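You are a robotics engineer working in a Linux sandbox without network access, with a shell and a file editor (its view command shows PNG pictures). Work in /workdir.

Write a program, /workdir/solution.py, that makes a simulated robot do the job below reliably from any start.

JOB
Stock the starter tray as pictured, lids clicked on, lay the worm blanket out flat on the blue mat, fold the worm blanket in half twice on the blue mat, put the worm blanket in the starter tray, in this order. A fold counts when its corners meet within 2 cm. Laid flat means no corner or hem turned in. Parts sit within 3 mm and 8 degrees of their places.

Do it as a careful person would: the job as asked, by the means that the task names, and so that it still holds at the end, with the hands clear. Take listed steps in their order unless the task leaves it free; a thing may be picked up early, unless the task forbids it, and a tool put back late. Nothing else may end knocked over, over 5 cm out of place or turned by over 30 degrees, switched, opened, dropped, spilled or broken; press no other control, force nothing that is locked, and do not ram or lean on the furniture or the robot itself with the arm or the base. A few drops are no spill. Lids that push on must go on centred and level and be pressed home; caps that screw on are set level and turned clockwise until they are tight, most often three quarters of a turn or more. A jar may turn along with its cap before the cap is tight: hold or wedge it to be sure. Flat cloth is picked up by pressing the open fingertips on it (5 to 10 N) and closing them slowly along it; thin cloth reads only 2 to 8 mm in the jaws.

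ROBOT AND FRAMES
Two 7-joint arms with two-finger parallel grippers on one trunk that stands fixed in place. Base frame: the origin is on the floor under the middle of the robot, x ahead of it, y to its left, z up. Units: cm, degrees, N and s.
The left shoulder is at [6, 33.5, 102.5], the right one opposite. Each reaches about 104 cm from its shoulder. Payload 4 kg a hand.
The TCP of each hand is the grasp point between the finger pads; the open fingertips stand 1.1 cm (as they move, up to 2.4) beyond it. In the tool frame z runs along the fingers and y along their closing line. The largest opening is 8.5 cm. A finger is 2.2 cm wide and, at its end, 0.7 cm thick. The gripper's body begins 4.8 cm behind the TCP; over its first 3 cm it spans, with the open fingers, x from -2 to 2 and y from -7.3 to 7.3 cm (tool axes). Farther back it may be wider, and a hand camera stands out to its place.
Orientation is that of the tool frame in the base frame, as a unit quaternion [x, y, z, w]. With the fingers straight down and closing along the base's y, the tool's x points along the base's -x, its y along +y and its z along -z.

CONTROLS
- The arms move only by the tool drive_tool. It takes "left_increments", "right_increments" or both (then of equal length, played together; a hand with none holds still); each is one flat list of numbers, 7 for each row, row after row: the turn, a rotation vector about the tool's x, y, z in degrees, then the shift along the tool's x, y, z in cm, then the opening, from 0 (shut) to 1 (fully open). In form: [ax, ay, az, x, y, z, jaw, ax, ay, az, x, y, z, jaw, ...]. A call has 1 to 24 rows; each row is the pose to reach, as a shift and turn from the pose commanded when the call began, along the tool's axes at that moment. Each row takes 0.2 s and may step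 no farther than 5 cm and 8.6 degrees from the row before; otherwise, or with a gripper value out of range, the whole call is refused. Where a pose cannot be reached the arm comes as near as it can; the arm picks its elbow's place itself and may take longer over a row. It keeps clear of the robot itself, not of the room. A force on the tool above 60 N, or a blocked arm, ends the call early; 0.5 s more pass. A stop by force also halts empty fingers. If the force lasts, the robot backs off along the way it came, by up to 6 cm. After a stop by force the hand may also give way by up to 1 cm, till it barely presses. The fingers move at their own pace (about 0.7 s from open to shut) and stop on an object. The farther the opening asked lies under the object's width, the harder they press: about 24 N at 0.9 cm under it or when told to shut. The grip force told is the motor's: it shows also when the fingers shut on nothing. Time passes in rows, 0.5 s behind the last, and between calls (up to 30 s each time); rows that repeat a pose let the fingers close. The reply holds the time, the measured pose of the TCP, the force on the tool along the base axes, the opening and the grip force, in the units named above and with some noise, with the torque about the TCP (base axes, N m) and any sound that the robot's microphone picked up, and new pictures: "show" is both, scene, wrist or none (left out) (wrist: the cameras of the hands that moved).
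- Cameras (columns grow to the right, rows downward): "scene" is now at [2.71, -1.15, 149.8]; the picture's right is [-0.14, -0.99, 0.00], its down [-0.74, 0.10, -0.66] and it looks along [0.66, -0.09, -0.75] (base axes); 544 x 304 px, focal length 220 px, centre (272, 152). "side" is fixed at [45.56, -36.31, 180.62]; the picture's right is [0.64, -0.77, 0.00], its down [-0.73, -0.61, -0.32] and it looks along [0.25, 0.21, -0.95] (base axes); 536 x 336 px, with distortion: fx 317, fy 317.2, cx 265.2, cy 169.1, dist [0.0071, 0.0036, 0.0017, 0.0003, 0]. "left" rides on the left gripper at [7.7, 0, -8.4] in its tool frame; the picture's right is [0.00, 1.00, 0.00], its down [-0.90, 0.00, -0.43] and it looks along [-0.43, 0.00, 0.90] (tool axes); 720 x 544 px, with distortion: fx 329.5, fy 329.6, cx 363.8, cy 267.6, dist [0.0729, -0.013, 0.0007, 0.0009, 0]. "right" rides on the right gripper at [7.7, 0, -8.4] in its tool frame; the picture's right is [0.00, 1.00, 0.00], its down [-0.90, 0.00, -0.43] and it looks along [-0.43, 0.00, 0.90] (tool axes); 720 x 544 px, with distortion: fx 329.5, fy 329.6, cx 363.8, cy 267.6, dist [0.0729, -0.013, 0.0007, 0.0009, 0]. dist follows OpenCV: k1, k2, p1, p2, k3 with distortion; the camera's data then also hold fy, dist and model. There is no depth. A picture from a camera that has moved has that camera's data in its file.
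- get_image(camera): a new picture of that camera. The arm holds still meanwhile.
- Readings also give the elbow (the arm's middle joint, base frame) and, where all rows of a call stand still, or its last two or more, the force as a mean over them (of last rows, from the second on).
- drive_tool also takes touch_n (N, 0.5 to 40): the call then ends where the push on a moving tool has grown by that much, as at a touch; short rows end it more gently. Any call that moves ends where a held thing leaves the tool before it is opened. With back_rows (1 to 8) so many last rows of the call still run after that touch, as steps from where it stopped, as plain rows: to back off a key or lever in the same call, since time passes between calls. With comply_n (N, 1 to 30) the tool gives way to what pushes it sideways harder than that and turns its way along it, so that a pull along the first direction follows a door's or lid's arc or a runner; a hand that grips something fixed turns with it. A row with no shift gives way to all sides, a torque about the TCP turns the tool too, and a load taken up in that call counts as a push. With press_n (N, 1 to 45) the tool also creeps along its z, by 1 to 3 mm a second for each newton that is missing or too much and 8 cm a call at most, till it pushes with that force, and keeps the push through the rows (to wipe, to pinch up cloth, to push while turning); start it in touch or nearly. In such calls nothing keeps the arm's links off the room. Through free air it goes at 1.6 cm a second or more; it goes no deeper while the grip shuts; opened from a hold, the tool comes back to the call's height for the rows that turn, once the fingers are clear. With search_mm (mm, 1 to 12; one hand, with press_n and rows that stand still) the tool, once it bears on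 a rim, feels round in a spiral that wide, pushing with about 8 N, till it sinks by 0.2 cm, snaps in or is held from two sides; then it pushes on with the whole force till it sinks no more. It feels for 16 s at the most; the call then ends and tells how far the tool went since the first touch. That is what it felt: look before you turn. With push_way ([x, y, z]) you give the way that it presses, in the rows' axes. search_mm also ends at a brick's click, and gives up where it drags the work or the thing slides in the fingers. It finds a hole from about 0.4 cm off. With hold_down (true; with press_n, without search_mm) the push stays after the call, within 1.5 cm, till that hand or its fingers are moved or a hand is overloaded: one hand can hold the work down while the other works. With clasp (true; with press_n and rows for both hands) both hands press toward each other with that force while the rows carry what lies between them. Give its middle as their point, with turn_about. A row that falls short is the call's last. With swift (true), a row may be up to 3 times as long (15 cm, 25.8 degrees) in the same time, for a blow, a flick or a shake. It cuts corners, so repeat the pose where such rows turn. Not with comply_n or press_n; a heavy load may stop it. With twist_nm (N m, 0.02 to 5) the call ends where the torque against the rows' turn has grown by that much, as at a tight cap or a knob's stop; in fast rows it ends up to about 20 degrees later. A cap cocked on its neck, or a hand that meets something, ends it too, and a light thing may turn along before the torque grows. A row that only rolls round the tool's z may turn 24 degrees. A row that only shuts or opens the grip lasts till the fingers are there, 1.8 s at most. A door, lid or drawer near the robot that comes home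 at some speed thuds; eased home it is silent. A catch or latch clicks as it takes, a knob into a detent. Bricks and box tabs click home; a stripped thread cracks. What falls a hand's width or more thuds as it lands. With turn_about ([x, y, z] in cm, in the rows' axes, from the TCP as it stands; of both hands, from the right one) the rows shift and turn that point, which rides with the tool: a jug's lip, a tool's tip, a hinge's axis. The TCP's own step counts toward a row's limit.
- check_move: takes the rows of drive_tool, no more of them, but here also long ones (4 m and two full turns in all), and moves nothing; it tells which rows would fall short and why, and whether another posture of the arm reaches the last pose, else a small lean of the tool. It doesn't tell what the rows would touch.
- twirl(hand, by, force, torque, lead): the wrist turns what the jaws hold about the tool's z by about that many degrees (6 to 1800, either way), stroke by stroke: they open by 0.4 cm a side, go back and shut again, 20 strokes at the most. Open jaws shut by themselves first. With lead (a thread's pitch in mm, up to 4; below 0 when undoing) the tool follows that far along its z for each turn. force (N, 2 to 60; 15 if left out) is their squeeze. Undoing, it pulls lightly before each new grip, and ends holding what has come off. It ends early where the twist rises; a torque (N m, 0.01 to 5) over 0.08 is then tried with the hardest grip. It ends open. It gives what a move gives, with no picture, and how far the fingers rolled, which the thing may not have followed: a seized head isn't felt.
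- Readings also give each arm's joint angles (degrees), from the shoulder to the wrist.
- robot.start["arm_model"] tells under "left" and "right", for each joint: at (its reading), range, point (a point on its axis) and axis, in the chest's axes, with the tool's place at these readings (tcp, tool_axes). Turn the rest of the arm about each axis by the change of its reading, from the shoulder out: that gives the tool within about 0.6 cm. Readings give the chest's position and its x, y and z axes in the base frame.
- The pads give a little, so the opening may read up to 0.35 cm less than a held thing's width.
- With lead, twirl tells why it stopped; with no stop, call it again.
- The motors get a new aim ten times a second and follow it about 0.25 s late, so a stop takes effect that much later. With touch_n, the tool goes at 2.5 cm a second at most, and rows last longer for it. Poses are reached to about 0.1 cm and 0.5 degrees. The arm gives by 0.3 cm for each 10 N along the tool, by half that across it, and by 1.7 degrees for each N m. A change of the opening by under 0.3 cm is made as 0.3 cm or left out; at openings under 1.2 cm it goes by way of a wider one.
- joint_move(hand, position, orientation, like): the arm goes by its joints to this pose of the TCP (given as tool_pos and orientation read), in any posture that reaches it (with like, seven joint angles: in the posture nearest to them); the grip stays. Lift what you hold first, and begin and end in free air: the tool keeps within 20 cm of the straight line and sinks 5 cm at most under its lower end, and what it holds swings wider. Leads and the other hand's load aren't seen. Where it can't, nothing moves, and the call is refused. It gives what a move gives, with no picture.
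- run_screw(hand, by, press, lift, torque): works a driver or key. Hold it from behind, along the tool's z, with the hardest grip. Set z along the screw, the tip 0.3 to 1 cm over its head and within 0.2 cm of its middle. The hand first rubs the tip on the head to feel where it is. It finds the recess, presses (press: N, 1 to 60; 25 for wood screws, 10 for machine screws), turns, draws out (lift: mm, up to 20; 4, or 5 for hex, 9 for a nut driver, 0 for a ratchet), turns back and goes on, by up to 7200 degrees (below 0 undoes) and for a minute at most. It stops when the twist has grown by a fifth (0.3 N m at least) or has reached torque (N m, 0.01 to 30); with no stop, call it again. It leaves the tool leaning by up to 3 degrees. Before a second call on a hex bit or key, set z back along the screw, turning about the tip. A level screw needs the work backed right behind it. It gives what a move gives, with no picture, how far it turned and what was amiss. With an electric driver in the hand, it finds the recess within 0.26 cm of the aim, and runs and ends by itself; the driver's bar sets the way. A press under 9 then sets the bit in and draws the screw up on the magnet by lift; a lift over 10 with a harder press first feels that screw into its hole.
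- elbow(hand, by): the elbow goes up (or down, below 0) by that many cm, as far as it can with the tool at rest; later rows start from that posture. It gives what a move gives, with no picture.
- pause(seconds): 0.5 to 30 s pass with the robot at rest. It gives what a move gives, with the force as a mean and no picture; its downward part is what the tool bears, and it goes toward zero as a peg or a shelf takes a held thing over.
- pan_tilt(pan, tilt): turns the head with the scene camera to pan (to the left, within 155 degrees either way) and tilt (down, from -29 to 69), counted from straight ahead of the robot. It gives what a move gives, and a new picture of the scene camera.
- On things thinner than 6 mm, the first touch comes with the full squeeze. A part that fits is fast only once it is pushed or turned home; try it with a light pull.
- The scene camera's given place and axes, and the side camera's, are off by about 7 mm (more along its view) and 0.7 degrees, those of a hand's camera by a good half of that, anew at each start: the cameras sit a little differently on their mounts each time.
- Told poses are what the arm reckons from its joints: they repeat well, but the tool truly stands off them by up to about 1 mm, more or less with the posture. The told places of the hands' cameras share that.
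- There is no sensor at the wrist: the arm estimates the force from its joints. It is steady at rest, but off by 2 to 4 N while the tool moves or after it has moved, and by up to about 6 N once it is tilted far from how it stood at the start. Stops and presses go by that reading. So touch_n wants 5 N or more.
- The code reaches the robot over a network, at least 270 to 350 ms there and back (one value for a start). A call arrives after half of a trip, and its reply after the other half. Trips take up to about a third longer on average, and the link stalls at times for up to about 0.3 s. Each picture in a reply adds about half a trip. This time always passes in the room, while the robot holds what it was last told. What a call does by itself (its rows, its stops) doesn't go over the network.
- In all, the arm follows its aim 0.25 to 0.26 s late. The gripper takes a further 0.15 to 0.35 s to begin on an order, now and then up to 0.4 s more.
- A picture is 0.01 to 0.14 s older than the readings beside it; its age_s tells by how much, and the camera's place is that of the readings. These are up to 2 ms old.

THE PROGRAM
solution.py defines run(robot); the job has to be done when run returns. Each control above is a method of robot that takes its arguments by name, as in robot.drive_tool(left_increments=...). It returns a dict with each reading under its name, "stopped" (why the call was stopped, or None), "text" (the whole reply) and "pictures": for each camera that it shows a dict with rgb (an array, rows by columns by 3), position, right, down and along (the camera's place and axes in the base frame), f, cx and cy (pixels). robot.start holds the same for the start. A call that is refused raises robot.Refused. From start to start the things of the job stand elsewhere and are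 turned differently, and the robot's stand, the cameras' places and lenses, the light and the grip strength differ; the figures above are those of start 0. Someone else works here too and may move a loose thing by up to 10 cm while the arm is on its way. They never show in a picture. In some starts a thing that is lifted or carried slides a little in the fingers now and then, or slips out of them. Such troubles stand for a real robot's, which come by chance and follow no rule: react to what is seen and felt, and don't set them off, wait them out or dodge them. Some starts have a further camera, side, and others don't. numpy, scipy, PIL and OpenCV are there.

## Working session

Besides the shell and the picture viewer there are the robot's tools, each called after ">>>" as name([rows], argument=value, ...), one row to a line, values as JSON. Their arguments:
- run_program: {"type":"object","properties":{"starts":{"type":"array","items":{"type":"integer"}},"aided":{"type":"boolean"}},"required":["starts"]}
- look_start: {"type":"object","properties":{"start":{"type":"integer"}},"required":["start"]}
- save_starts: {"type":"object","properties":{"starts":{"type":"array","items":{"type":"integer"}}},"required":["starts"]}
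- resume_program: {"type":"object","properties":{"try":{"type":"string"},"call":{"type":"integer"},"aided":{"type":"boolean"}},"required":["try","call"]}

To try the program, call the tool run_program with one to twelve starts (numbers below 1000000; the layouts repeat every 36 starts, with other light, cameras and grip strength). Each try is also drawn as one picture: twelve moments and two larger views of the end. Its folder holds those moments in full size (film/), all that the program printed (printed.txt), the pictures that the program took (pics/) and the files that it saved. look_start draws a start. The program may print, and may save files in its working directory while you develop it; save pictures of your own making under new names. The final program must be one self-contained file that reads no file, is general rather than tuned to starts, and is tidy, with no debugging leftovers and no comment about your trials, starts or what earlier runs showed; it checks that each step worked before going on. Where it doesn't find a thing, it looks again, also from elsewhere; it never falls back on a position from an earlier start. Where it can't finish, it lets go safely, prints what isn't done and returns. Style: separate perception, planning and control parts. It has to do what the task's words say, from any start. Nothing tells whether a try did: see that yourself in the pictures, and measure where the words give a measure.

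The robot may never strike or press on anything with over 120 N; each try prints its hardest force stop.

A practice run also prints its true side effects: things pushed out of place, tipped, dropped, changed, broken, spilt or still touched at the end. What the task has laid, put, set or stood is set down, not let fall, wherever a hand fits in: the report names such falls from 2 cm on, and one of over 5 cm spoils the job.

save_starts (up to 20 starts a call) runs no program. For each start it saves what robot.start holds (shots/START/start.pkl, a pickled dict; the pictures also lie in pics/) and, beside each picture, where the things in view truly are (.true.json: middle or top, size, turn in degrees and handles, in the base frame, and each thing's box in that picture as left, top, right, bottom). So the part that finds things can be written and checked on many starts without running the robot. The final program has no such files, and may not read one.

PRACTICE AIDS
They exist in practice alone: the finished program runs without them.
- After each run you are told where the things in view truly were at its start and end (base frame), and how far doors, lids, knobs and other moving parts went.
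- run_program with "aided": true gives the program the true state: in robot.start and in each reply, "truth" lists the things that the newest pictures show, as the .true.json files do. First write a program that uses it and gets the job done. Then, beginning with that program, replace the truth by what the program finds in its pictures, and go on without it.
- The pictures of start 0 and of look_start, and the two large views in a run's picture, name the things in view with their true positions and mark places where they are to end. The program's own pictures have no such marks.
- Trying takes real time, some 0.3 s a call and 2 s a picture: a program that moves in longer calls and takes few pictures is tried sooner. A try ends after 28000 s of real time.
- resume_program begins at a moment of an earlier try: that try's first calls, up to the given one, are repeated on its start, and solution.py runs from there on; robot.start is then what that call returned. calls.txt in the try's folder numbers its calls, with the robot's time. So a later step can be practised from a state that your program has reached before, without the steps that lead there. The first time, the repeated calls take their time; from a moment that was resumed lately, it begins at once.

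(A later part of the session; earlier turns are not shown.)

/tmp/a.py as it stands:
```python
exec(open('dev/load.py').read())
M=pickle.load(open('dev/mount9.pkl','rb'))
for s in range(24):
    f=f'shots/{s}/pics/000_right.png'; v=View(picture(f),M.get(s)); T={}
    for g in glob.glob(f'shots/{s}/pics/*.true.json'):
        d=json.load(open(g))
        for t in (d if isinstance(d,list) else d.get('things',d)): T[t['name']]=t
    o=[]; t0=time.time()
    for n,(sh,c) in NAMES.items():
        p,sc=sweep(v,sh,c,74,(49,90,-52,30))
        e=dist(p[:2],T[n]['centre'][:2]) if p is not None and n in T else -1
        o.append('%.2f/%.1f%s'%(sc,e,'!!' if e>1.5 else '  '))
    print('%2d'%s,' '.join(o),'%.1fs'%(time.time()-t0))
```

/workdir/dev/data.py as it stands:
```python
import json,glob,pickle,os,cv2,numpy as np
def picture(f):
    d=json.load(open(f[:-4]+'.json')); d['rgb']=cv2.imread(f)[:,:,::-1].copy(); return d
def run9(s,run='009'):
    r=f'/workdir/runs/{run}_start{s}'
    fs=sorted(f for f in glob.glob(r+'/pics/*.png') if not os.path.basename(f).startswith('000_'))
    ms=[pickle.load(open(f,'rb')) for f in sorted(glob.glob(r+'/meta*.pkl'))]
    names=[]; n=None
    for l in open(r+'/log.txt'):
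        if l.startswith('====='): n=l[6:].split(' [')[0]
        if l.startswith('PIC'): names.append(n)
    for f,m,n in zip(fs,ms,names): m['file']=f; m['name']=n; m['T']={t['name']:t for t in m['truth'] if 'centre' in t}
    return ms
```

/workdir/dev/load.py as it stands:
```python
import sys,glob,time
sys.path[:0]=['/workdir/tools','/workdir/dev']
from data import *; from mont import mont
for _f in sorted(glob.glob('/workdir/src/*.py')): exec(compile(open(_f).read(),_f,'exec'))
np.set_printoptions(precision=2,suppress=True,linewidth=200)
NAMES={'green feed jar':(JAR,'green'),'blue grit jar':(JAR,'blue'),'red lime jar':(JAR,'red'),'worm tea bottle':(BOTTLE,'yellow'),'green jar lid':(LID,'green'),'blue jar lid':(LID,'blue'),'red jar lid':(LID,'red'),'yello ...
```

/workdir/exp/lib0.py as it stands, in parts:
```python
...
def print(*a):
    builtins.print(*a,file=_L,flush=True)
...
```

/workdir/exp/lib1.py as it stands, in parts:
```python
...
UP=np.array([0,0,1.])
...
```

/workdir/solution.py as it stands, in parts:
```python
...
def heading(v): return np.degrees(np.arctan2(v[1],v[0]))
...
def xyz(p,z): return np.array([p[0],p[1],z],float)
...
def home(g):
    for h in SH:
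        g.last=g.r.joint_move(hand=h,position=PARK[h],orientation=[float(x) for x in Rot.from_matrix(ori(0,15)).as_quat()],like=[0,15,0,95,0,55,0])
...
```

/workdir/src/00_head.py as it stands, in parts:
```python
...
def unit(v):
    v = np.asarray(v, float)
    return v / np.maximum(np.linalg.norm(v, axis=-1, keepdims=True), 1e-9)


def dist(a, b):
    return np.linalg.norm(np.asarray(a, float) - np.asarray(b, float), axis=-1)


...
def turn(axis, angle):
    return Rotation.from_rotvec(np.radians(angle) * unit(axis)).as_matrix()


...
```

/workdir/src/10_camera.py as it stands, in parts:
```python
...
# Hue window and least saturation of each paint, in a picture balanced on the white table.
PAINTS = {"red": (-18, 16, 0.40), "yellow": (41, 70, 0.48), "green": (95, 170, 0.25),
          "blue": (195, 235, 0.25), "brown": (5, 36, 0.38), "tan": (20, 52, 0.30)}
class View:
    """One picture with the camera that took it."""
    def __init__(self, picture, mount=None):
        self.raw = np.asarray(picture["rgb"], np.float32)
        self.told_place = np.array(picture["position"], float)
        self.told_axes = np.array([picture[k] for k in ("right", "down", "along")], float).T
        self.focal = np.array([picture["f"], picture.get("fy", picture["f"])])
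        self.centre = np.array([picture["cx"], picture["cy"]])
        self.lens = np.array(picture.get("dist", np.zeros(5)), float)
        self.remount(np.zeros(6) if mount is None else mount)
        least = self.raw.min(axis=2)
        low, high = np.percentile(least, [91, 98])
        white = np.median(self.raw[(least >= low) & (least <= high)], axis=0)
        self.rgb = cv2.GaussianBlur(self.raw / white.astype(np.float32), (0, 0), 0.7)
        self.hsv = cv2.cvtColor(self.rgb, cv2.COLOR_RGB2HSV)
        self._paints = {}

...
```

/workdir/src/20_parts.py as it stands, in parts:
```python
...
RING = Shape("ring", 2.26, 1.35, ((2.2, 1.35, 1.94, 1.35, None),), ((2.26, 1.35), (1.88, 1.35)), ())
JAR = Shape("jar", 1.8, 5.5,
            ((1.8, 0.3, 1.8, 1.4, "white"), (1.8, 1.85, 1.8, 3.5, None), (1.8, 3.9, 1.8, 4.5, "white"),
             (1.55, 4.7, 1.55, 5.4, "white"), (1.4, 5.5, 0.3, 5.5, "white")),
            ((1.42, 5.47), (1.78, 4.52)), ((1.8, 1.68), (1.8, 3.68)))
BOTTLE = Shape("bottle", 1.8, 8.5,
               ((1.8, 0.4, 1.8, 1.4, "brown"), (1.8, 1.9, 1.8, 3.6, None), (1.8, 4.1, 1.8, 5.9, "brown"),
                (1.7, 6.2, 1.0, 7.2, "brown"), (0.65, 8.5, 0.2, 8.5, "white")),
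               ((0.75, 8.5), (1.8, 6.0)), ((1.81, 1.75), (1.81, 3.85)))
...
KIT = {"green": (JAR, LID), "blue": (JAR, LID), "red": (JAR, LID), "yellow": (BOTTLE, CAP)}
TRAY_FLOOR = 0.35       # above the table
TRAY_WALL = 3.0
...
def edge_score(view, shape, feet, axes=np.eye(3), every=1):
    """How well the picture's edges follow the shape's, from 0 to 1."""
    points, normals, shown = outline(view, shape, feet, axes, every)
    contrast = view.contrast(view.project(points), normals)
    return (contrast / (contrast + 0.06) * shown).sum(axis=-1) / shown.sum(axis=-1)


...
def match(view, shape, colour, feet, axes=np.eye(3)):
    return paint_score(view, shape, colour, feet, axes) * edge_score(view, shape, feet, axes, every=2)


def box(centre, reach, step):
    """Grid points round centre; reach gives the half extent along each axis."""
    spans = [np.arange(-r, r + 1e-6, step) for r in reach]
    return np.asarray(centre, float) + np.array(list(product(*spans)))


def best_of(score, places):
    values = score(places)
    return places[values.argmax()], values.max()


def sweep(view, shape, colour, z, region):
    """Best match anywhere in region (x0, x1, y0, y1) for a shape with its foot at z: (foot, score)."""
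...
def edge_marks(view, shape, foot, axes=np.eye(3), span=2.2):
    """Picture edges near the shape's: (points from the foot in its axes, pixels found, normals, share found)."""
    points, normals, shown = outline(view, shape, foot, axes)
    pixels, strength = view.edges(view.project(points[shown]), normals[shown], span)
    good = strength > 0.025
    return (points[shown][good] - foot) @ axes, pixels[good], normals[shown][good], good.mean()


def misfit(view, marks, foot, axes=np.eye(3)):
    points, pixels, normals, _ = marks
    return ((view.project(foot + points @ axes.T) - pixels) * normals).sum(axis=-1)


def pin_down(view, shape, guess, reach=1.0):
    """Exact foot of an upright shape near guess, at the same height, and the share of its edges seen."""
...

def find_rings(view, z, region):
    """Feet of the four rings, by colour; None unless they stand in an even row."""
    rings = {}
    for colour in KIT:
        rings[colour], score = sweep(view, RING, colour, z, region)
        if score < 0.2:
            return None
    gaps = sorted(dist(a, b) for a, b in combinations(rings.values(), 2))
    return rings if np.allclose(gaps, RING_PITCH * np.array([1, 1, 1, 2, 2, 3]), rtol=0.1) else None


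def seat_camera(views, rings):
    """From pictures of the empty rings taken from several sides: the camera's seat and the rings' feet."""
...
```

View /workdir/v/a.png

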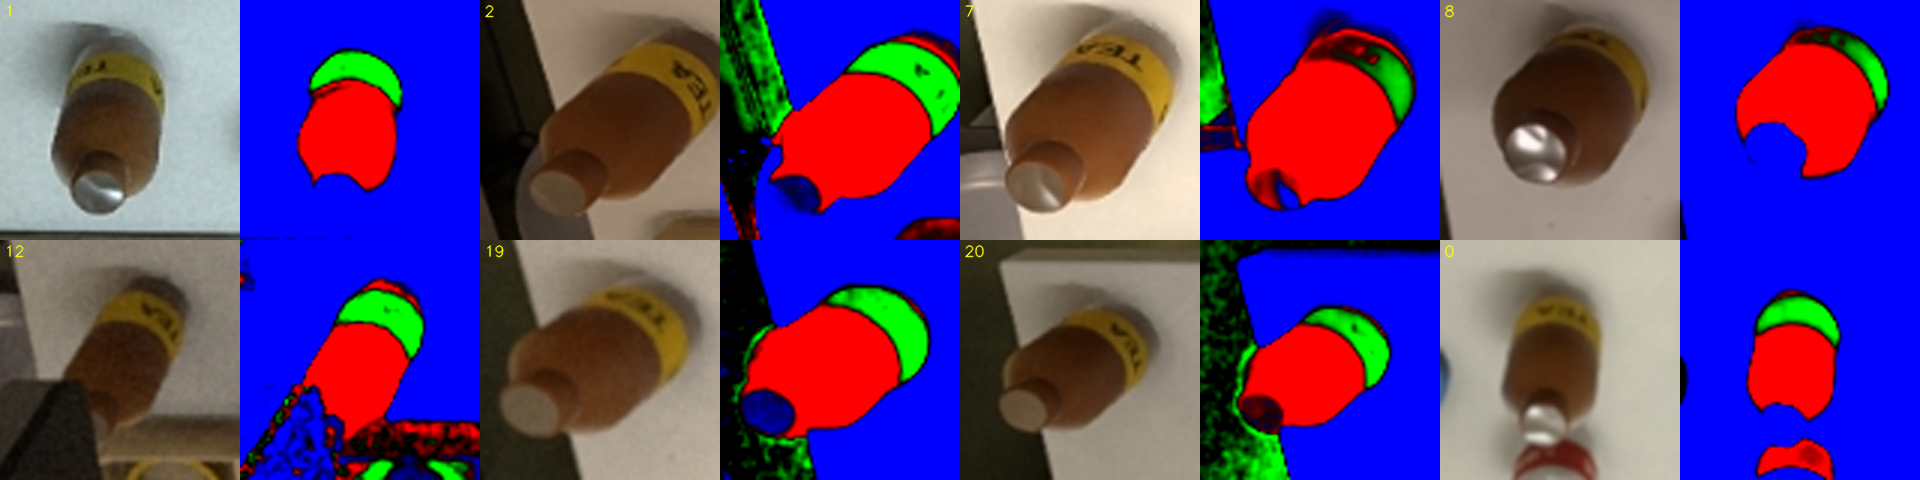

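```bash
cd /workdir; python - <<'E'
s=open('src/20_parts.py').read()
s=s.replace('''               ((1.8, 0.4, 1.8, 1.4, "brown"), (1.8, 1.9, 1.8, 3.6, None), (1.8, 4.1, 1.8, 5.9, "brown"),
                (1.7, 6.2, 1.0, 7.2, "brown"), (0.65, 8.5, 0.2, 8.5, "white")),''','''               ((1.8, 1.9, 1.8, 3.6, None), (1.8, 4.1, 1.8, 5.9, "brown"), (1.7, 6.2, 1.0, 7.2, "brown")),''')
s=s.replace('''def find_rings(''','''def held_pose(view, shape, guess, hinge):
    """Foot of a part in the jaws and its lean about their closing line, hinge; None if it isn't seen."""
    def posed(top, lean):
        axes = turn(hinge, lean)
        return top - shape.height * axes[:, 2], axes

    top = guess + shape.height * UP
    ahead, ray = np.cross(hinge, UP), unit(top - view.place)
    steps = box(np.zeros(3), (0.84, 0.14, 0), 0.07)
    tops = np.concatenate([top + steps[:, :1] * ahead + steps[:, 1:2] * hinge + k * ray for k in np.arange(-0.6, 1.3, 0.3)])
    top, _ = best_of(lambda p: edge_score(view, shape, p - shape.height * UP, every=2), tops)
    leans = np.arange(-15, 16, 1.5)
    lean = leans[np.argmax([edge_score(view, shape, *posed(top, a)) - 0.003 * abs(a) for a in leans])]
    x = np.r_[top, lean]
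    for span in (3.5, 2.5):
        marks = edge_marks(view, shape, *posed(x[:3], x[3]), span=span)
        if marks[3] < 0.3:
            return None
        x = least_squares(lambda x: np.r_[misfit(view, marks, *posed(x[:3], x[3])), 0.5 * x[3],
                                          10 * (x[2] - guess[2] - shape.height)], x, loss="soft_l1", f_scale=0.5).x
    return posed(x[:3], x[3])[0], x[3]


def find_rings(''')
open('src/20_parts.py','w').write(s)
s=open('src/10_camera.py').read()
s=s.replace('"yellow": (41, 70, 0.48)','"yellow": (39, 70, 0.48)')
old=s[s.index('        least = self.raw.min'):s.index('        self.rgb = cv2')]
s=s.replace(old,'''        unclipped = self.raw[self.raw.max(axis=2) < 252]
        least = unclipped.min(axis=1)
        low, high = np.percentile(least, [94, 99])
        white = np.median(unclipped[(least >= low) & (least <= high)], axis=0)
''')
open('src/10_camera.py','w').write(s)
E
python /tmp/a.py | cut -c1-50 | tr '\n' '|' | sed 's/  */ /g'; echo; cat > /tmp/b.py <<'E'
exec(open('dev/load.py').read())
M=pickle.load(open('dev/mount9.pkl','rb')); rng=np.random.default_rng(0)
import collections; res=collections.defaultdict(list)
for s in range(12):
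    for m in run9(s):
        if m['tag'] not in('carried','grasp'): continue
        n=m['name']; sh,c=NAMES[n]; tag=m['tag']
        if n not in m['T'] or m['width']<sh.radius*2-.6: continue
        t=m['T'][n]; p=np.array(t['centre'])-[0,0,sh.height/2]; v=View(picture(m['file']),M[s])
        rel=m['rot'].T@(p-m['pos'])
        if tag=='grasp':
            rel0=rel; q,_=pin_down(v,sh,p); bias=m['rot'].T@(q-p); continue
        if dist(rel,rel0)>0.2: print('SLID',s,n,rel-rel0,t['tilt'])
        r=held_pose(v,sh,p+m['rot']@bias,m['rot'][:,1])
        if r is None: print(s,n,'none'); continue
        e=r[0]-p-m['rot']@bias; res[sh.name].append((*e,r[1]))
        if np.hypot(*e[:2])>0.18 or abs(e[2])>.3 or abs(r[1])>3 or t['tilt']>1: print(s,tag,n,m['file'][-14:],e,round(r[1],1),t['tilt'])
for k,r in sorted(res.items()):
    r=np.array(r); print(k,len(r),'mean',np.median(r,0),'sd',r.std(0))
E
python /tmp/b.py
```

```text
 0 0.29/0.3 0.53/0.4 0.52/0.6 0.48/0.4 0.7| 1 0.54/0.2 0.61/0.4 0.38/0.1 0.53/0.3 0.7| 2 0.60/0.1 0.60/0.0 0.57/0.1 0.62/0.0 0.7| 3 0.55/0.1 0.52/0.1 0.55/0.1 0.53/0.2 0.7| 4 0.42/0.1 0.49/0.2 0.48/0.3 0.45/0.3 0.7| 5 0.58/0.3 0.54/0.1 0.50/0.1 0.56/0.1 0.7| 6 0.46/0.1 0.47/0.1 0.56/0.1 0.45/0.0 0.7| 7 0.20/59.4!! 0.59/0.1 0.55/0.1 0.57/0.1 0.| 8 0.54/0.2 0.59/0.2 0.56/0.2 0.39/0.0 0.7| 9 0.53/0.1 0.53/0.0 0.60/0.0 0.57/0.2 0.7|10 0.52/0.0 0.56/0.1 0.57/0.1 0.57/0.0 0.7|11 0.61/0.2 0.60/0.1 0.45/0.1 0.51/0.0 0.7|12 0.58/0.3 0.58/0.2 0.52/0.2 0.49/0.2 0.8|13 0.62/0.3 0.21/34.2!! 0.60/0.3 0.53/0.3 0.|14 0.47/0.6 0.57/0.5 0.62/0.4 0.60/0.5 0.7|15 0.56/0.2 0.59/0.4 0.53/0.2 0.54/0.5 0.7|16 0.54/0.3 0.58/0.2 0.34/0.3 0.53/0.3 0.7|17 0.63/0.4 0.59/0.0 0.50/0.1 0.53/0.2 0.7|18 0.57/0.3 0.56/0.2 0.56/0.3 0.60/0.2 0.8|19 0.46/0.2 0.55/0.1 0.53/0.1 0.60/0.1 0.7|20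 0.57/0.5 0.53/0.4 0.58/0.5 0.60/0.5 0.7|21 0.61/0.9 0.62/0.7 0.49/0.4 0.62/0.5 0.7|22 0.52/0.6 0.48/0.4 0.54/0.4 0.48/0.5 0.7|23 0.64/0.1 0.57/0.1 0.52/0.4 0.58/0.4 0.7|
0 carried green feed jar /032_right.png [-0.43 -0.01 -0.53] -2.2 0
1 carried green jar lid /126_right.png [-0.22  0.04 -0.12] -0.1 0
SLID 2 green feed jar [-0.04  0.15  0.16] 0
2 carried green feed jar /032_right.png [-0.54  0.05 -0.47] -2.2 0
2 carried worm tea bottle /101_right.png [ 0.53 -0.05  0.41] 0.2 0
3 carried green feed jar /036_right.png [-0.3  -0.05 -0.84] 0.1 1
3 carried worm tea bottle /103_right.png [-0.17  0.09 -0.02] -1.1 0
3 carried green jar lid /125_right.png [-0.17  0.12 -0.37] 0.2 1
3 carried yellow bottle cap /189_right.png [ 0.02  0.08 -0.15] 4.7 0
4 carried blue jar lid /146_right.png [0.32 0.09 0.56] -2.6 0
4 carried yellow bottle cap /188_right.png [ 0.07 -0.   -0.11] 4.6 0
5 carried green feed jar /035_right.png [0.24 0.01 0.1 ] 2.5 1
5 carried green jar lid /112_right.png [-0.11  0.01 -0.32] 0.8 1
SLID 5 red jar lid [ 0.08  0.17 -0.09] 1
5 carried yellow bottle cap /177_right.png [-0.01  0.02 -0.09] 5.0 1
7 carried green feed jar /033_right.png [ 0.76  0.12 -1.15] 4.0 4
7 carried green jar lid /122_right.png [-0.01 -0.01 -0.11] 3.4 1
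8 carried green feed jar /032_right.png [0.43 0.   0.17] 4.5 0
8 carried green jar lid /122_right.png [-0.09 -0.04 -0.21] -0.9 3
9 carried green feed jar /032_right.png [-0.51  0.11 -0.58] -2.2 1
10 carried green jar lid /122_right.png [-0.03  0.09 -0.09] -0.8 3
11 carried yellow bottle cap /190_right.png [ 0.09 -0.07 -0.08] 4.4 0
bottle 11 mean [-0.04 -0.03  0.05 -0.63] sd [0.19 0.05 0.12 0.48]
cap 12 mean [ 0.01  0.02  0.02 -0.88] sd [0.06 0.04 0.08 2.7 ]
jar 34 mean [0.05 0.01 0.05 0.25] sd [0.23 0.04 0.3  1.33]
lid 36 mean [-0.04  0.04 -0.07 -0.8 ] sd [0.08 0.04 0.16 1.2 ]
```

```bash
cd /workdir; python - <<'E'
s=open('src/20_parts.py').read()
s=s[:s.index('def held_pose(')]+s[s.index('def find_rings('):]
open('src/20_parts.py','w').write(s)
E
cat > src/40_plan.py <<'E'
# ======================================================================== planning: the arms

SHOULDER = {"left": np.array([6, 33.5, 102.5]), "right": np.array([6, -33.5, 102.5])}
WRIST_BACK = 31.0       # from the TCP to the middle of the wrist
EASY_REACH = 70.0       # from the shoulder to the middle of the wrist
FULL_OPEN = 8.5
TIP = 2.4               # shut fingertips beyond the TCP
REST = {"left": (52, 32, 104), "right": (52, -22, 104)}
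REST_JOINTS = [0, 15, 0, 95, 0, 55, 0]


def hand_axes(yaw, pitch):
    """Tool axes with the fingers down, leaning by pitch toward the heading yaw, the camera on that side."""
    return Rotation.from_euler("ZYX", [yaw, -pitch, 180], degrees=True).as_matrix()


def tip_length(opening):
    """How far the fingertips stand beyond the TCP."""
    return np.interp(opening, [0, 2, 4, 5, 6, 7, 8.5], [2.4, 2.38, 2.2, 2.03, 1.82, 1.55, 1.1])


def radial(hand, p):
    return heading(np.asarray(p)[:2] - SHOULDER[hand][:2])


def stretch(hand, tcp, axes):
    return dist(tcp - WRIST_BACK * axes[:, 2], SHOULDER[hand])


def least_pitch(hand, tcp, yaw, at_least):
    """The most upright lean at this heading with which the hand reaches tcp easily."""
    for pitch in range(at_least, 61):
        if stretch(hand, tcp, hand_axes(yaw, pitch)) <= EASY_REACH:
            break
    return pitch


# ======================================================================== planning: the kit

@dataclass
class Grip:
    yaw: float
    pitch: float
    offset: np.ndarray      # TCP from the part's foot, for yaw 0
    opening: float

    @property
    def axes(self):
        return hand_axes(self.yaw, self.pitch)

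    def tcp(self, foot):
        return foot + turn(UP, self.yaw) @ self.offset


def finger_hull(opening):
    """Points on the outside of the fingers and their linkage, in tool axes."""
    sections = ((0, 0.7, 1.1), (1.5, 1.1, 1.1), (3, 1.5, 1.3), (4.5, 2.4, 1.4), (6, 3.2, 1.8), (7.5, 3.4, 2.0))
    return np.array([(x, side * y, tip_length(opening) - back)
                     for back, thick, half in sections for x in (-half, 0, half)
                     for y in (opening / 2, opening / 2 + thick) for side in (1, -1)])


def posts(rings, table):
    """The tray's walls as a row of thin posts: (foot, radius, height)."""
    return [(xyz(p, table), 0.2, TRAY_WALL) for a, b in zip(*(np.roll(tray_corners(rings), k, 0) for k in (0, 1)))
            for p in np.linspace(a, b, 30)]


def tray_frame(rings):
    """Middle of the row of rings, the way along the row and the way from it into the big bay."""
    feet = np.array(list(rings.values()))[:, :2]
    middle = feet.mean(axis=0)
    along = np.linalg.svd(feet - middle)[2][0]
    along = along * np.sign(along[0])
    return middle, along, np.array([-along[1], along[0]])


def tray_corners(rings):
    middle, along, inward = tray_frame(rings)
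    return np.array([middle + a * along + b * inward for a, b in ((-10.75, -3.2), (10.75, -3.2), (10.75, 29.8), (-10.75, 29.8))])


def plan_grip(shape, foot, ring, obstacles):
    """A grip that keeps clear of the obstacles and still reaches the ring with the part upright."""
    pitch = least_pitch("right", ring + 15 * UP, 0, 15)
    lowest = {JAR: 2.9, BOTTLE: 3.9}.get(shape, 0.3)
    tips = np.array([0.25, 0, lowest + 1.1 * np.sin(np.radians(pitch))])
    offset = tips - tip_length(2 * shape.radius) * hand_axes(0, pitch)[:, 2]
    opening = 2 * shape.radius + 1.4

    def merit(grip):
        hull = grip.tcp(foot) + finger_hull(opening) @ grip.axes.T
        room = min([1.2] + [np.maximum(dist(hull[:, :2], p[:2]) - r, hull[:, 2] - p[2] - h).min() for p, r, h in obstacles])
        too_far = max(stretch("right", grip.tcp(foot) + 8 * UP, grip.axes) - EASY_REACH, 0)
        return room - too_far - 0.003 * abs(grip.yaw - radial("right", foot))

    return max((Grip(yaw, pitch, offset, opening) for yaw in range(-90, 101, 5)), key=merit)


def carry_height(a, b, obstacles):
    """Height at which a foot carried from a to b passes over the obstacles."""
    path = np.linspace(a[:2], b[:2], 40)
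    tops = [p[2] + h for p, r, h in obstacles if dist(path, p[:2]).min() < r + 4.0]
    return max(tops + [a[2], b[2]]) + 1.2

E
cat > src/50_control.py <<'E'
# ======================================================================== control

class Trouble(Exception):
    """A step did not go as planned; it may be tried again."""


class Arms:
    """Straight-line moves and pictures. A pose is (TCP, tool axes, opening in cm); None keeps a value."""

    def __init__(self, robot):
        self.robot = robot
        self.state = robot.start
        self.jaw = {hand: min(FULL_OPEN, self.width(hand)) for hand in HANDS}
        self.mount = {hand: np.zeros(6) for hand in HANDS}

    def tcp(self, hand):
        return np.array(self.state[hand + "_tool_pos"], float)

    def axes(self, hand):
        return Rotation.from_quat(self.state[hand + "_orientation"]).as_matrix()

    def tip(self, hand):
        return self.tcp(hand) + TIP * self.axes(hand)[:, 2]

    def force(self, hand):
        return np.array(self.state[hand + "_wrist_force"], float)

    def width(self, hand):
        return self.state[hand + "_gripper_width"]

    def look(self, hand):
        return View(self.robot.get_image(camera=hand)["pictures"][hand], self.mount[hand])

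    def unwind(self, hand):
        """Go to the resting pose by the joints, into the posture that all other moves start from."""
        orientation = Rotation.from_matrix(hand_axes(0, 15)).as_quat()
        self.state = self.robot.joint_move(hand=hand, position=list(REST[hand]), orientation=orientation.tolist(),
                                           like=REST_JOINTS)

    def rest(self, *hands):
        self.move({hand: [(REST[hand], hand_axes(0, 15), FULL_OPEN)] for hand in hands})

    def go(self, hand, tcp=None, axes=None, jaw=None, **options):
        return self.move({hand: [(tcp, axes, jaw)]}, **options)

    def rise(self, hands, by, **options):
        return self.move({hand: [(self.tcp(hand) + by * UP, None, None)] for hand in hands}, **options)

    def move(self, paths, step=4.5, least_rows=1, hold=0, **options):
        """Take each hand through its poses, all in step. Returns why a guarded move stopped, or None."""
        rows = {hand: [] for hand in paths}
        now = {hand: (self.tcp(hand), self.axes(hand), self.jaw[hand]) for hand in paths}
        for goals in zip(*paths.values()):
            legs = {}
            for hand, goal in zip(paths, goals):
                p0, axes0, jaw0 = now[hand]
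                now[hand] = p, axes, jaw = [old if new is None else new for old, new in zip(now[hand], goal)]
                legs[hand] = p0, np.subtract(p, p0), axes0, Rotation.from_matrix(axes0.T @ axes).as_rotvec(), jaw0, jaw - jaw0
            count = int(np.ceil(max([least_rows] + [max(np.linalg.norm(leg[1]) / step, np.degrees(np.linalg.norm(leg[3])) / 7.5)
                                                    for leg in legs.values()])))
            for hand, (p0, shift, axes0, spin, jaw0, opening) in legs.items():
                rows[hand] += [(p0 + t * shift, axes0 @ Rotation.from_rotvec(t * spin).as_matrix(), jaw0 + t * opening)
                               for t in np.arange(1, count + 1) / count]
        rows = {hand: poses + poses[-1:] * hold for hand, poses in rows.items()}
        total = len(next(iter(rows.values())))
        for chunk in np.array_split(np.arange(total), (total + 23) // 24):
            stopped = self._drive({hand: [poses[i] for i in chunk] for hand, poses in rows.items()}, options)
            if stopped:
                return stopped
        return None

    def _drive(self, rows, options):
        increments = {}
        for hand, poses in rows.items():
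            p0, axes0 = self.tcp(hand), self.axes(hand)
            increments[hand + "_increments"] = [
                float(v) for p, axes, jaw in poses
                for v in (*Rotation.from_matrix(axes0.T @ axes).as_rotvec(degrees=True), *(axes0.T @ (p - p0)),
                          np.clip(jaw / FULL_OPEN, 0, 1))]
            self.jaw[hand] = poses[-1][2]
        try:
            self.state = self.robot.drive_tool(**increments, **options)
        except self.robot.Refused as refusal:
            raise Trouble(f"a move was refused: {refusal}") from refusal
        stopped = self.state["stopped"]
        if stopped and any(word in stopped for word in ("left the tool", "passed its limit", "blocked")):
            raise Trouble(stopped.split(";")[0])
        return stopped

    def press_down(self, hand, force, rows, **options):
        """Push straight down with that force, whatever the lean of the hand."""
        return self.go(hand, least_rows=rows, press_n=force, push_way=(self.axes(hand).T @ -UP).tolist(), **options)

E
cat > src/60_stock.py <<'E'
# ======================================================================== the job: stocking the tray

TABLE_NEAR = 74.0                   # about; the true height is measured
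WORK_AREA = (49, 92, -52, 30)       # x0, x1, y0, y1 of the table top within the right hand's reach


def attempt(step, tries, recover):
    """Run a step until it goes through without trouble."""
    for left in reversed(range(tries)):
        try:
            return step()
        except Trouble as trouble:
            print("trouble:", trouble)
            recover()
            if not left:
                raise


class Stocker:
    """Puts the containers in their rings and the lids on them, with the right hand."""

    TRAY_VIEWS = (((66, -28, 104), 0, 20), ((66, -40, 100), 0, 25), ((66, -10, 104), 20, 25))
    CONTAINER_VIEWS = (((68, -28, 97), 0, 0), ((65, -38, 98), -30, 0), ((64, -8, 98), 30, 8),
                       ((46, -25, 100), 0, 28), ((50, -2, 100), 30, 30), ((62, -30, 104), 0, 40))
    LID_VIEWS = (((56, -28, 100), 0, 20), ((58, -6, 102), 20, 25), ((70, -30, 102), 0, 25)) + CONTAINER_VIEWS

    def __init__(self, arms):
        self.arms = arms
        self.table = TABLE_NEAR
        self.rings = {}
        self.filled = {colour: 0 for colour in KIT}     # parts in place at each ring

    def view_from(self, tcp, yaw, pitch, jaw=None):
        self.arms.go("right", tcp, hand_axes(yaw, pitch), jaw)
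        return self.arms.look("right")

    def find_tray(self):
        """Find the rings, and by them the table's height and the seat of the right camera."""
        for spot in self.TRAY_VIEWS:
            views = [self.view_from(*spot, FULL_OPEN)]
            rings = find_rings(views[0], self.table + TRAY_FLOOR, WORK_AREA)
            if rings is None:
                continue
            middle = np.mean(list(rings.values()), axis=0)
            for shift, yaw, pitch in (((-2, 1, 15), 0, 20), ((-5, -4, 15), 55, 20), ((-5, 5, 15), -55, 25), ((-5, 3, 19), 0, 42)):
                views.append(self.view_from(middle + shift, yaw, pitch))
            seated = seat_camera(views, rings)
            if seated:
                self.arms.mount["right"], self.rings = seated
                self.table = self.rings["red"][2] - TRAY_FLOOR
                return
        raise Trouble("the tray's rings were not found")

    def seated_parts(self):
        return [(ring, 2.0, KIT[colour][0].height + 0.6) for colour, ring in self.rings.items() if self.filled[colour]]

    def find_parts(self, colour, level):
        """Foot of the wanted loose part, and the other loose parts of its kind as obstacles."""
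        loose = [c for c in KIT if self.filled[c] == level]
        found = {}
        for count, spot in enumerate(self.LID_VIEWS if level else self.CONTAINER_VIEWS):
            view = self.view_from(*spot, FULL_OPEN)
            for c in loose:
                foot, score = sweep(view, KIT[c][level], c, self.table, WORK_AREA)
                if score > max((0.33, 0.5)[level], found.get(c, (None, 0))[1]):
                    found[c] = foot, score
            if colour in found and (len(found) == len(loose) or count >= 3):
                others = [(found[c][0], KIT[c][level].radius, KIT[c][level].height) for c in found if c != colour]
                return found[colour][0], others
        raise Trouble(f"the {colour} {KIT[colour][level].name} was not found")

    def take(self, colour, level):
        """Grip the part. Returns the grip, the part's foot and the obstacles about it."""
        arms, shape = self.arms, KIT[colour][level]
        foot, others = self.find_parts(colour, level)
        obstacles = others + self.seated_parts() + posts(self.rings, self.table)
        grip = plan_grip(shape, foot, self.rings[colour], obstacles)
        hover = grip.tcp(foot) + max(shape.height - grip.offset[2] + 4.0, 4.0) * UP
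        arms.move({"right": [(xyz(hover, self.table + 16), grip.axes, grip.opening), (hover, None, None)]})
        foot, seen = pin_down(arms.look("right"), shape, foot)
        if seen < 0.45:
            raise Trouble(f"the {colour} {shape.name} is no longer where it was seen")
        arms.go("right", xyz(grip.tcp(foot), hover[2]))
        if arms.go("right", grip.tcp(foot), step=0.5, touch_n=8):
            if arms.tcp("right")[2] > grip.tcp(foot)[2] + 0.5:
                raise Trouble("the fingers met something on their way down")
            arms.rise(["right"], 0.5)
        arms.go("right", jaw=2 * shape.radius - 1.1, hold=2)
        self.check_held(shape)
        held, seen = pin_down(arms.look("right"), shape, foot, 0.4)
        return grip, held if seen > 0.35 else foot, obstacles

    def check_held(self, shape):
        if abs(self.arms.width("right") - 2 * shape.radius + 0.1) > 0.4:
            raise Trouble(f"the {shape.name} is not in the fingers")

    def sight_seat(self, view, colour, level):
        """Foot of the empty ring, or of the container in it; the tray may have shifted."""
        shape = (RING, KIT[colour][0])[level]
        guess = self.rings[colour]
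        if not level:
            guess, score = best_of(lambda p: match(view, RING, colour, p), box(guess, (2, 2, 0), 0.15))
        foot, seen = pin_down(view, shape, guess, (0.2, 1.0)[level])
        if seen < 0.45 or (not level and score < 0.3):
            return None
        self.rings = {c: ring + foot - self.rings[colour] for c, ring in self.rings.items()}
        return foot

    def put(self, colour, level):
        """Bring one part to its place and leave it there."""
        arms, shape = self.arms, KIT[colour][level]
        grip, foot, obstacles = self.take(colour, level)
        in_hand = arms.axes("right").T @ (foot - arms.tcp("right"))
        upright = turn(UP, -grip.yaw) @ arms.axes("right")
        seat_up, rim_up = (KIT[colour][0].height - 0.9, 0.85) if level else (0, RING.height)
        seat = self.rings[colour] + seat_up * UP
        high = carry_height(foot, seat + [-4, 0, 0], obstacles + [(seat, 2.0, rim_up + 1)])
        arms.rise(["right"], high - foot[2], step=2.5)
        for count in range(4):
            arms.go("right", xyz(self.rings[colour] + [-4, 0, 0], high) - upright @ in_hand, upright, step=2.5)
            self.check_held(shape)
            view = arms.look("right")
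            base = self.sight_seat(view, colour, level)
            held, seen = pin_down(view, shape, arms.tcp("right") + arms.axes("right") @ in_hand, 0.3)
            if seen > 0.45:
                in_hand = arms.axes("right").T @ (held - arms.tcp("right"))
            if base is not None and self.seat_part(base + seat_up * UP - upright @ in_hand, rim_up, level):
                return self.let_go(colour, level)
            arms.rise(["right"], high - (arms.tcp("right") + upright @ in_hand)[2], step=2.5)
        self.set_back(grip, foot, high, in_hand)
        raise Trouble(f"the {colour} {shape.name} would not go home")

    def seat_part(self, home, rim_up, level):
        """Lower the held part till the TCP is at home; a lid is also pressed on. Tells whether it got there."""
        arms = self.arms

        def short():
            return arms.tcp("right")[2] - home[2]

        arms.move({"right": [(xyz(home, arms.tcp("right")[2]), None, None), (home + (rim_up + 0.7) * UP, None, None)]},
                  step=2.5, hold=1)
        arms.go("right", home - 0.7 * UP, step=0.4, touch_n=6)
        if short() > 0.45:
            arms.press_down("right", 10, 3, search_mm=4)
        if level and short() < 0.6:
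            arms.press_down("right", 24, 6)
            arms.press_down("right", 2, 6)
        return short() < 0.35

    def let_go(self, colour, level):
        arms, shape = self.arms, KIT[colour][level]
        arms.go("right", jaw=2 * shape.radius + 1.0, hold=2)
        arms.rise(["right"], 7, step=2)
        place = self.rings[colour] + level * (KIT[colour][0].height - 0.9) * UP
        foot, seen = pin_down(arms.look("right"), shape, place)
        if seen < 0.4 or dist(foot, place) > 0.7:
            raise Trouble(f"the {colour} {shape.name} is not seen in its place")
        self.filled[colour] = level + 1

    def set_back(self, grip, foot, high, in_hand):
        """Put the held part down where it came from."""
        arms = self.arms
        down = foot - grip.axes @ in_hand
        arms.move({"right": [(down + (high - foot[2]) * UP, grip.axes, None), (down + UP, None, None)]}, step=2.5)
        arms.go("right", down - 0.3 * UP, step=0.4, touch_n=6)
        arms.go("right", jaw=grip.opening, hold=2)

    def back_off(self):
        """After trouble: lift the hand clear, letting go only of what already stands on something."""
        self.arms.go("right", jaw=max(self.arms.jaw["right"], self.arms.width("right") + 1.0), hold=2)
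        self.arms.go("right", xyz(self.arms.tcp("right"), max(self.arms.tcp("right")[2], self.table + 16)), step=3)

    def stock(self):
        attempt(self.find_tray, 2, self.back_off)
        for level in (0, 1):
            for colour in sorted(KIT, key=lambda c: -self.rings[c][0]):
                attempt(lambda: self.put(colour, level), 6, self.back_off)

E
cat > dev/trace.py <<'E'

# ---------------- DEV TRACE
import builtins,sys,pickle,time as _time
np.set_printoptions(precision=2,suppress=True,linewidth=220)
_L=open('log.txt','w')
def log(*a): builtins.print(*a,file=_L,flush=True)
print=log
def _who():
    f=sys._getframe(2); o=[]
    while f and len(o)<3:
        n=f.f_code.co_name
        if n not in('_drive','move','go','look','<lambda>','attempt','rise','view_from','press_down','call','<dictcomp>','<listcomp>'): o.append(f'{n}:{f.f_lineno}' if not o else n)
        if n=='run': break
        f=f.f_back
    return '<'.join(o)
def truth(rep,name='worm blanket'):
    for t in rep.get('truth',[]):
        if t['name']==name: return t
class Trace:
    def __init__(s,r): s.r=r; s.start=r.start; s.Refused=r.Refused; s.n=0; s.t0=_time.time(); s.last=r.start; s.arms=None; s.truth=r.start
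    def __getattr__(s,name):
        def call(**kw):
            s.n+=1; rep=getattr(s.r,name)(**kw); who=_who()
            if rep.get('truth'): s.truth=rep
            b=truth(rep); bs=''
            if b and (b['own_corners'],b['lies_open'])!=getattr(s,'b',None): s.b=(b['own_corners'],b['lies_open']); bs=f" | B {b['own_corners']} open {b['lies_open']} top {b['top_z']}"
            if name=='get_image':
                log(f'{s.n} PIC {who} {kw["camera"]}'+bs)
                pickle.dump(dict(who=who,cam=kw['camera'],truth=rep.get('truth'),mount=s.arms and s.arms.mount,table=getattr(s,'table',None)),open('meta%03d.pkl'%s.n,'wb'))
                return rep
            s.last=rep; hs=[h for h in HANDS if h+'_increments' in kw or kw.get('hand')==h]
            o=' '.join(f"{h[0]}{np.array(rep[h+'_tool_pos'])} F{np.round(rep[h+'_wrist_force']).astype(int)} w{rep[h+'_gripper_width']} g{rep[h+'_grip_force']:.0f}" for h in hs)
            opt={k:v for k,v in kw.items() if k in('touch_n','press_n','search_mm','swift')}
            extra=[l for l in rep['text'].split('\n') if not l.startswith(('t:','left_','right_','chest','head','stopped','left joints','right joints'))]
            log(f"{s.n} t{rep['t']:.0f}/{_time.time()-s.t0:.0f} {who} {opt or ''} {o}",('STOP '+rep['stopped'][:110].split(';')[0]) if rep['stopped'] else '',('TEXT '+' / '.join(extra)[:260]) if extra else '',bs)
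            if name=='drive_tool' and not rep['stopped'] and 'press_n' not in kw:
                for h in hs:
                    R=Rotation.from_quat(s.prev[h+'_orientation']).as_matrix() if hasattr(s,'prev') else None
                    if R is not None:
                        e=dist(np.array(s.prev[h+'_tool_pos'])+R@kw[h+'_increments'][-4:-1],rep[h+'_tool_pos'])
                        if e>0.7: log('   SHORT',h,round(e,1),rep[h+'_joint angles'])
            s.prev=rep
            return rep
        return call
def begin(robot):
    t=Trace(robot); a=Arms(t); t.arms=a; return a
E
cat > dev/build.sh <<'E'
#!/bin/bash
# dev build: all source parts except the final run(), the trace, and an experiment
cd /workdir; cat $(ls src/*.py | grep -v 90_) dev/trace.py "$@" > solution.py; python -c "import ast;ast.parse(open('solution.py').read())"
E
chmod +x dev/build.sh; cat > exp/s1.py <<'E'
def run(robot):
    a=begin(robot)
    for h in HANDS: a.unwind(h)
    st=Stocker(a)
    try: st.stock()
    except Trouble as e: log('GAVE UP',e)
    log('mount',a.mount,'table',st.table)
    a.rest('right')
E
dev/build.sh exp/s1.py
```

```text
(no output)
```

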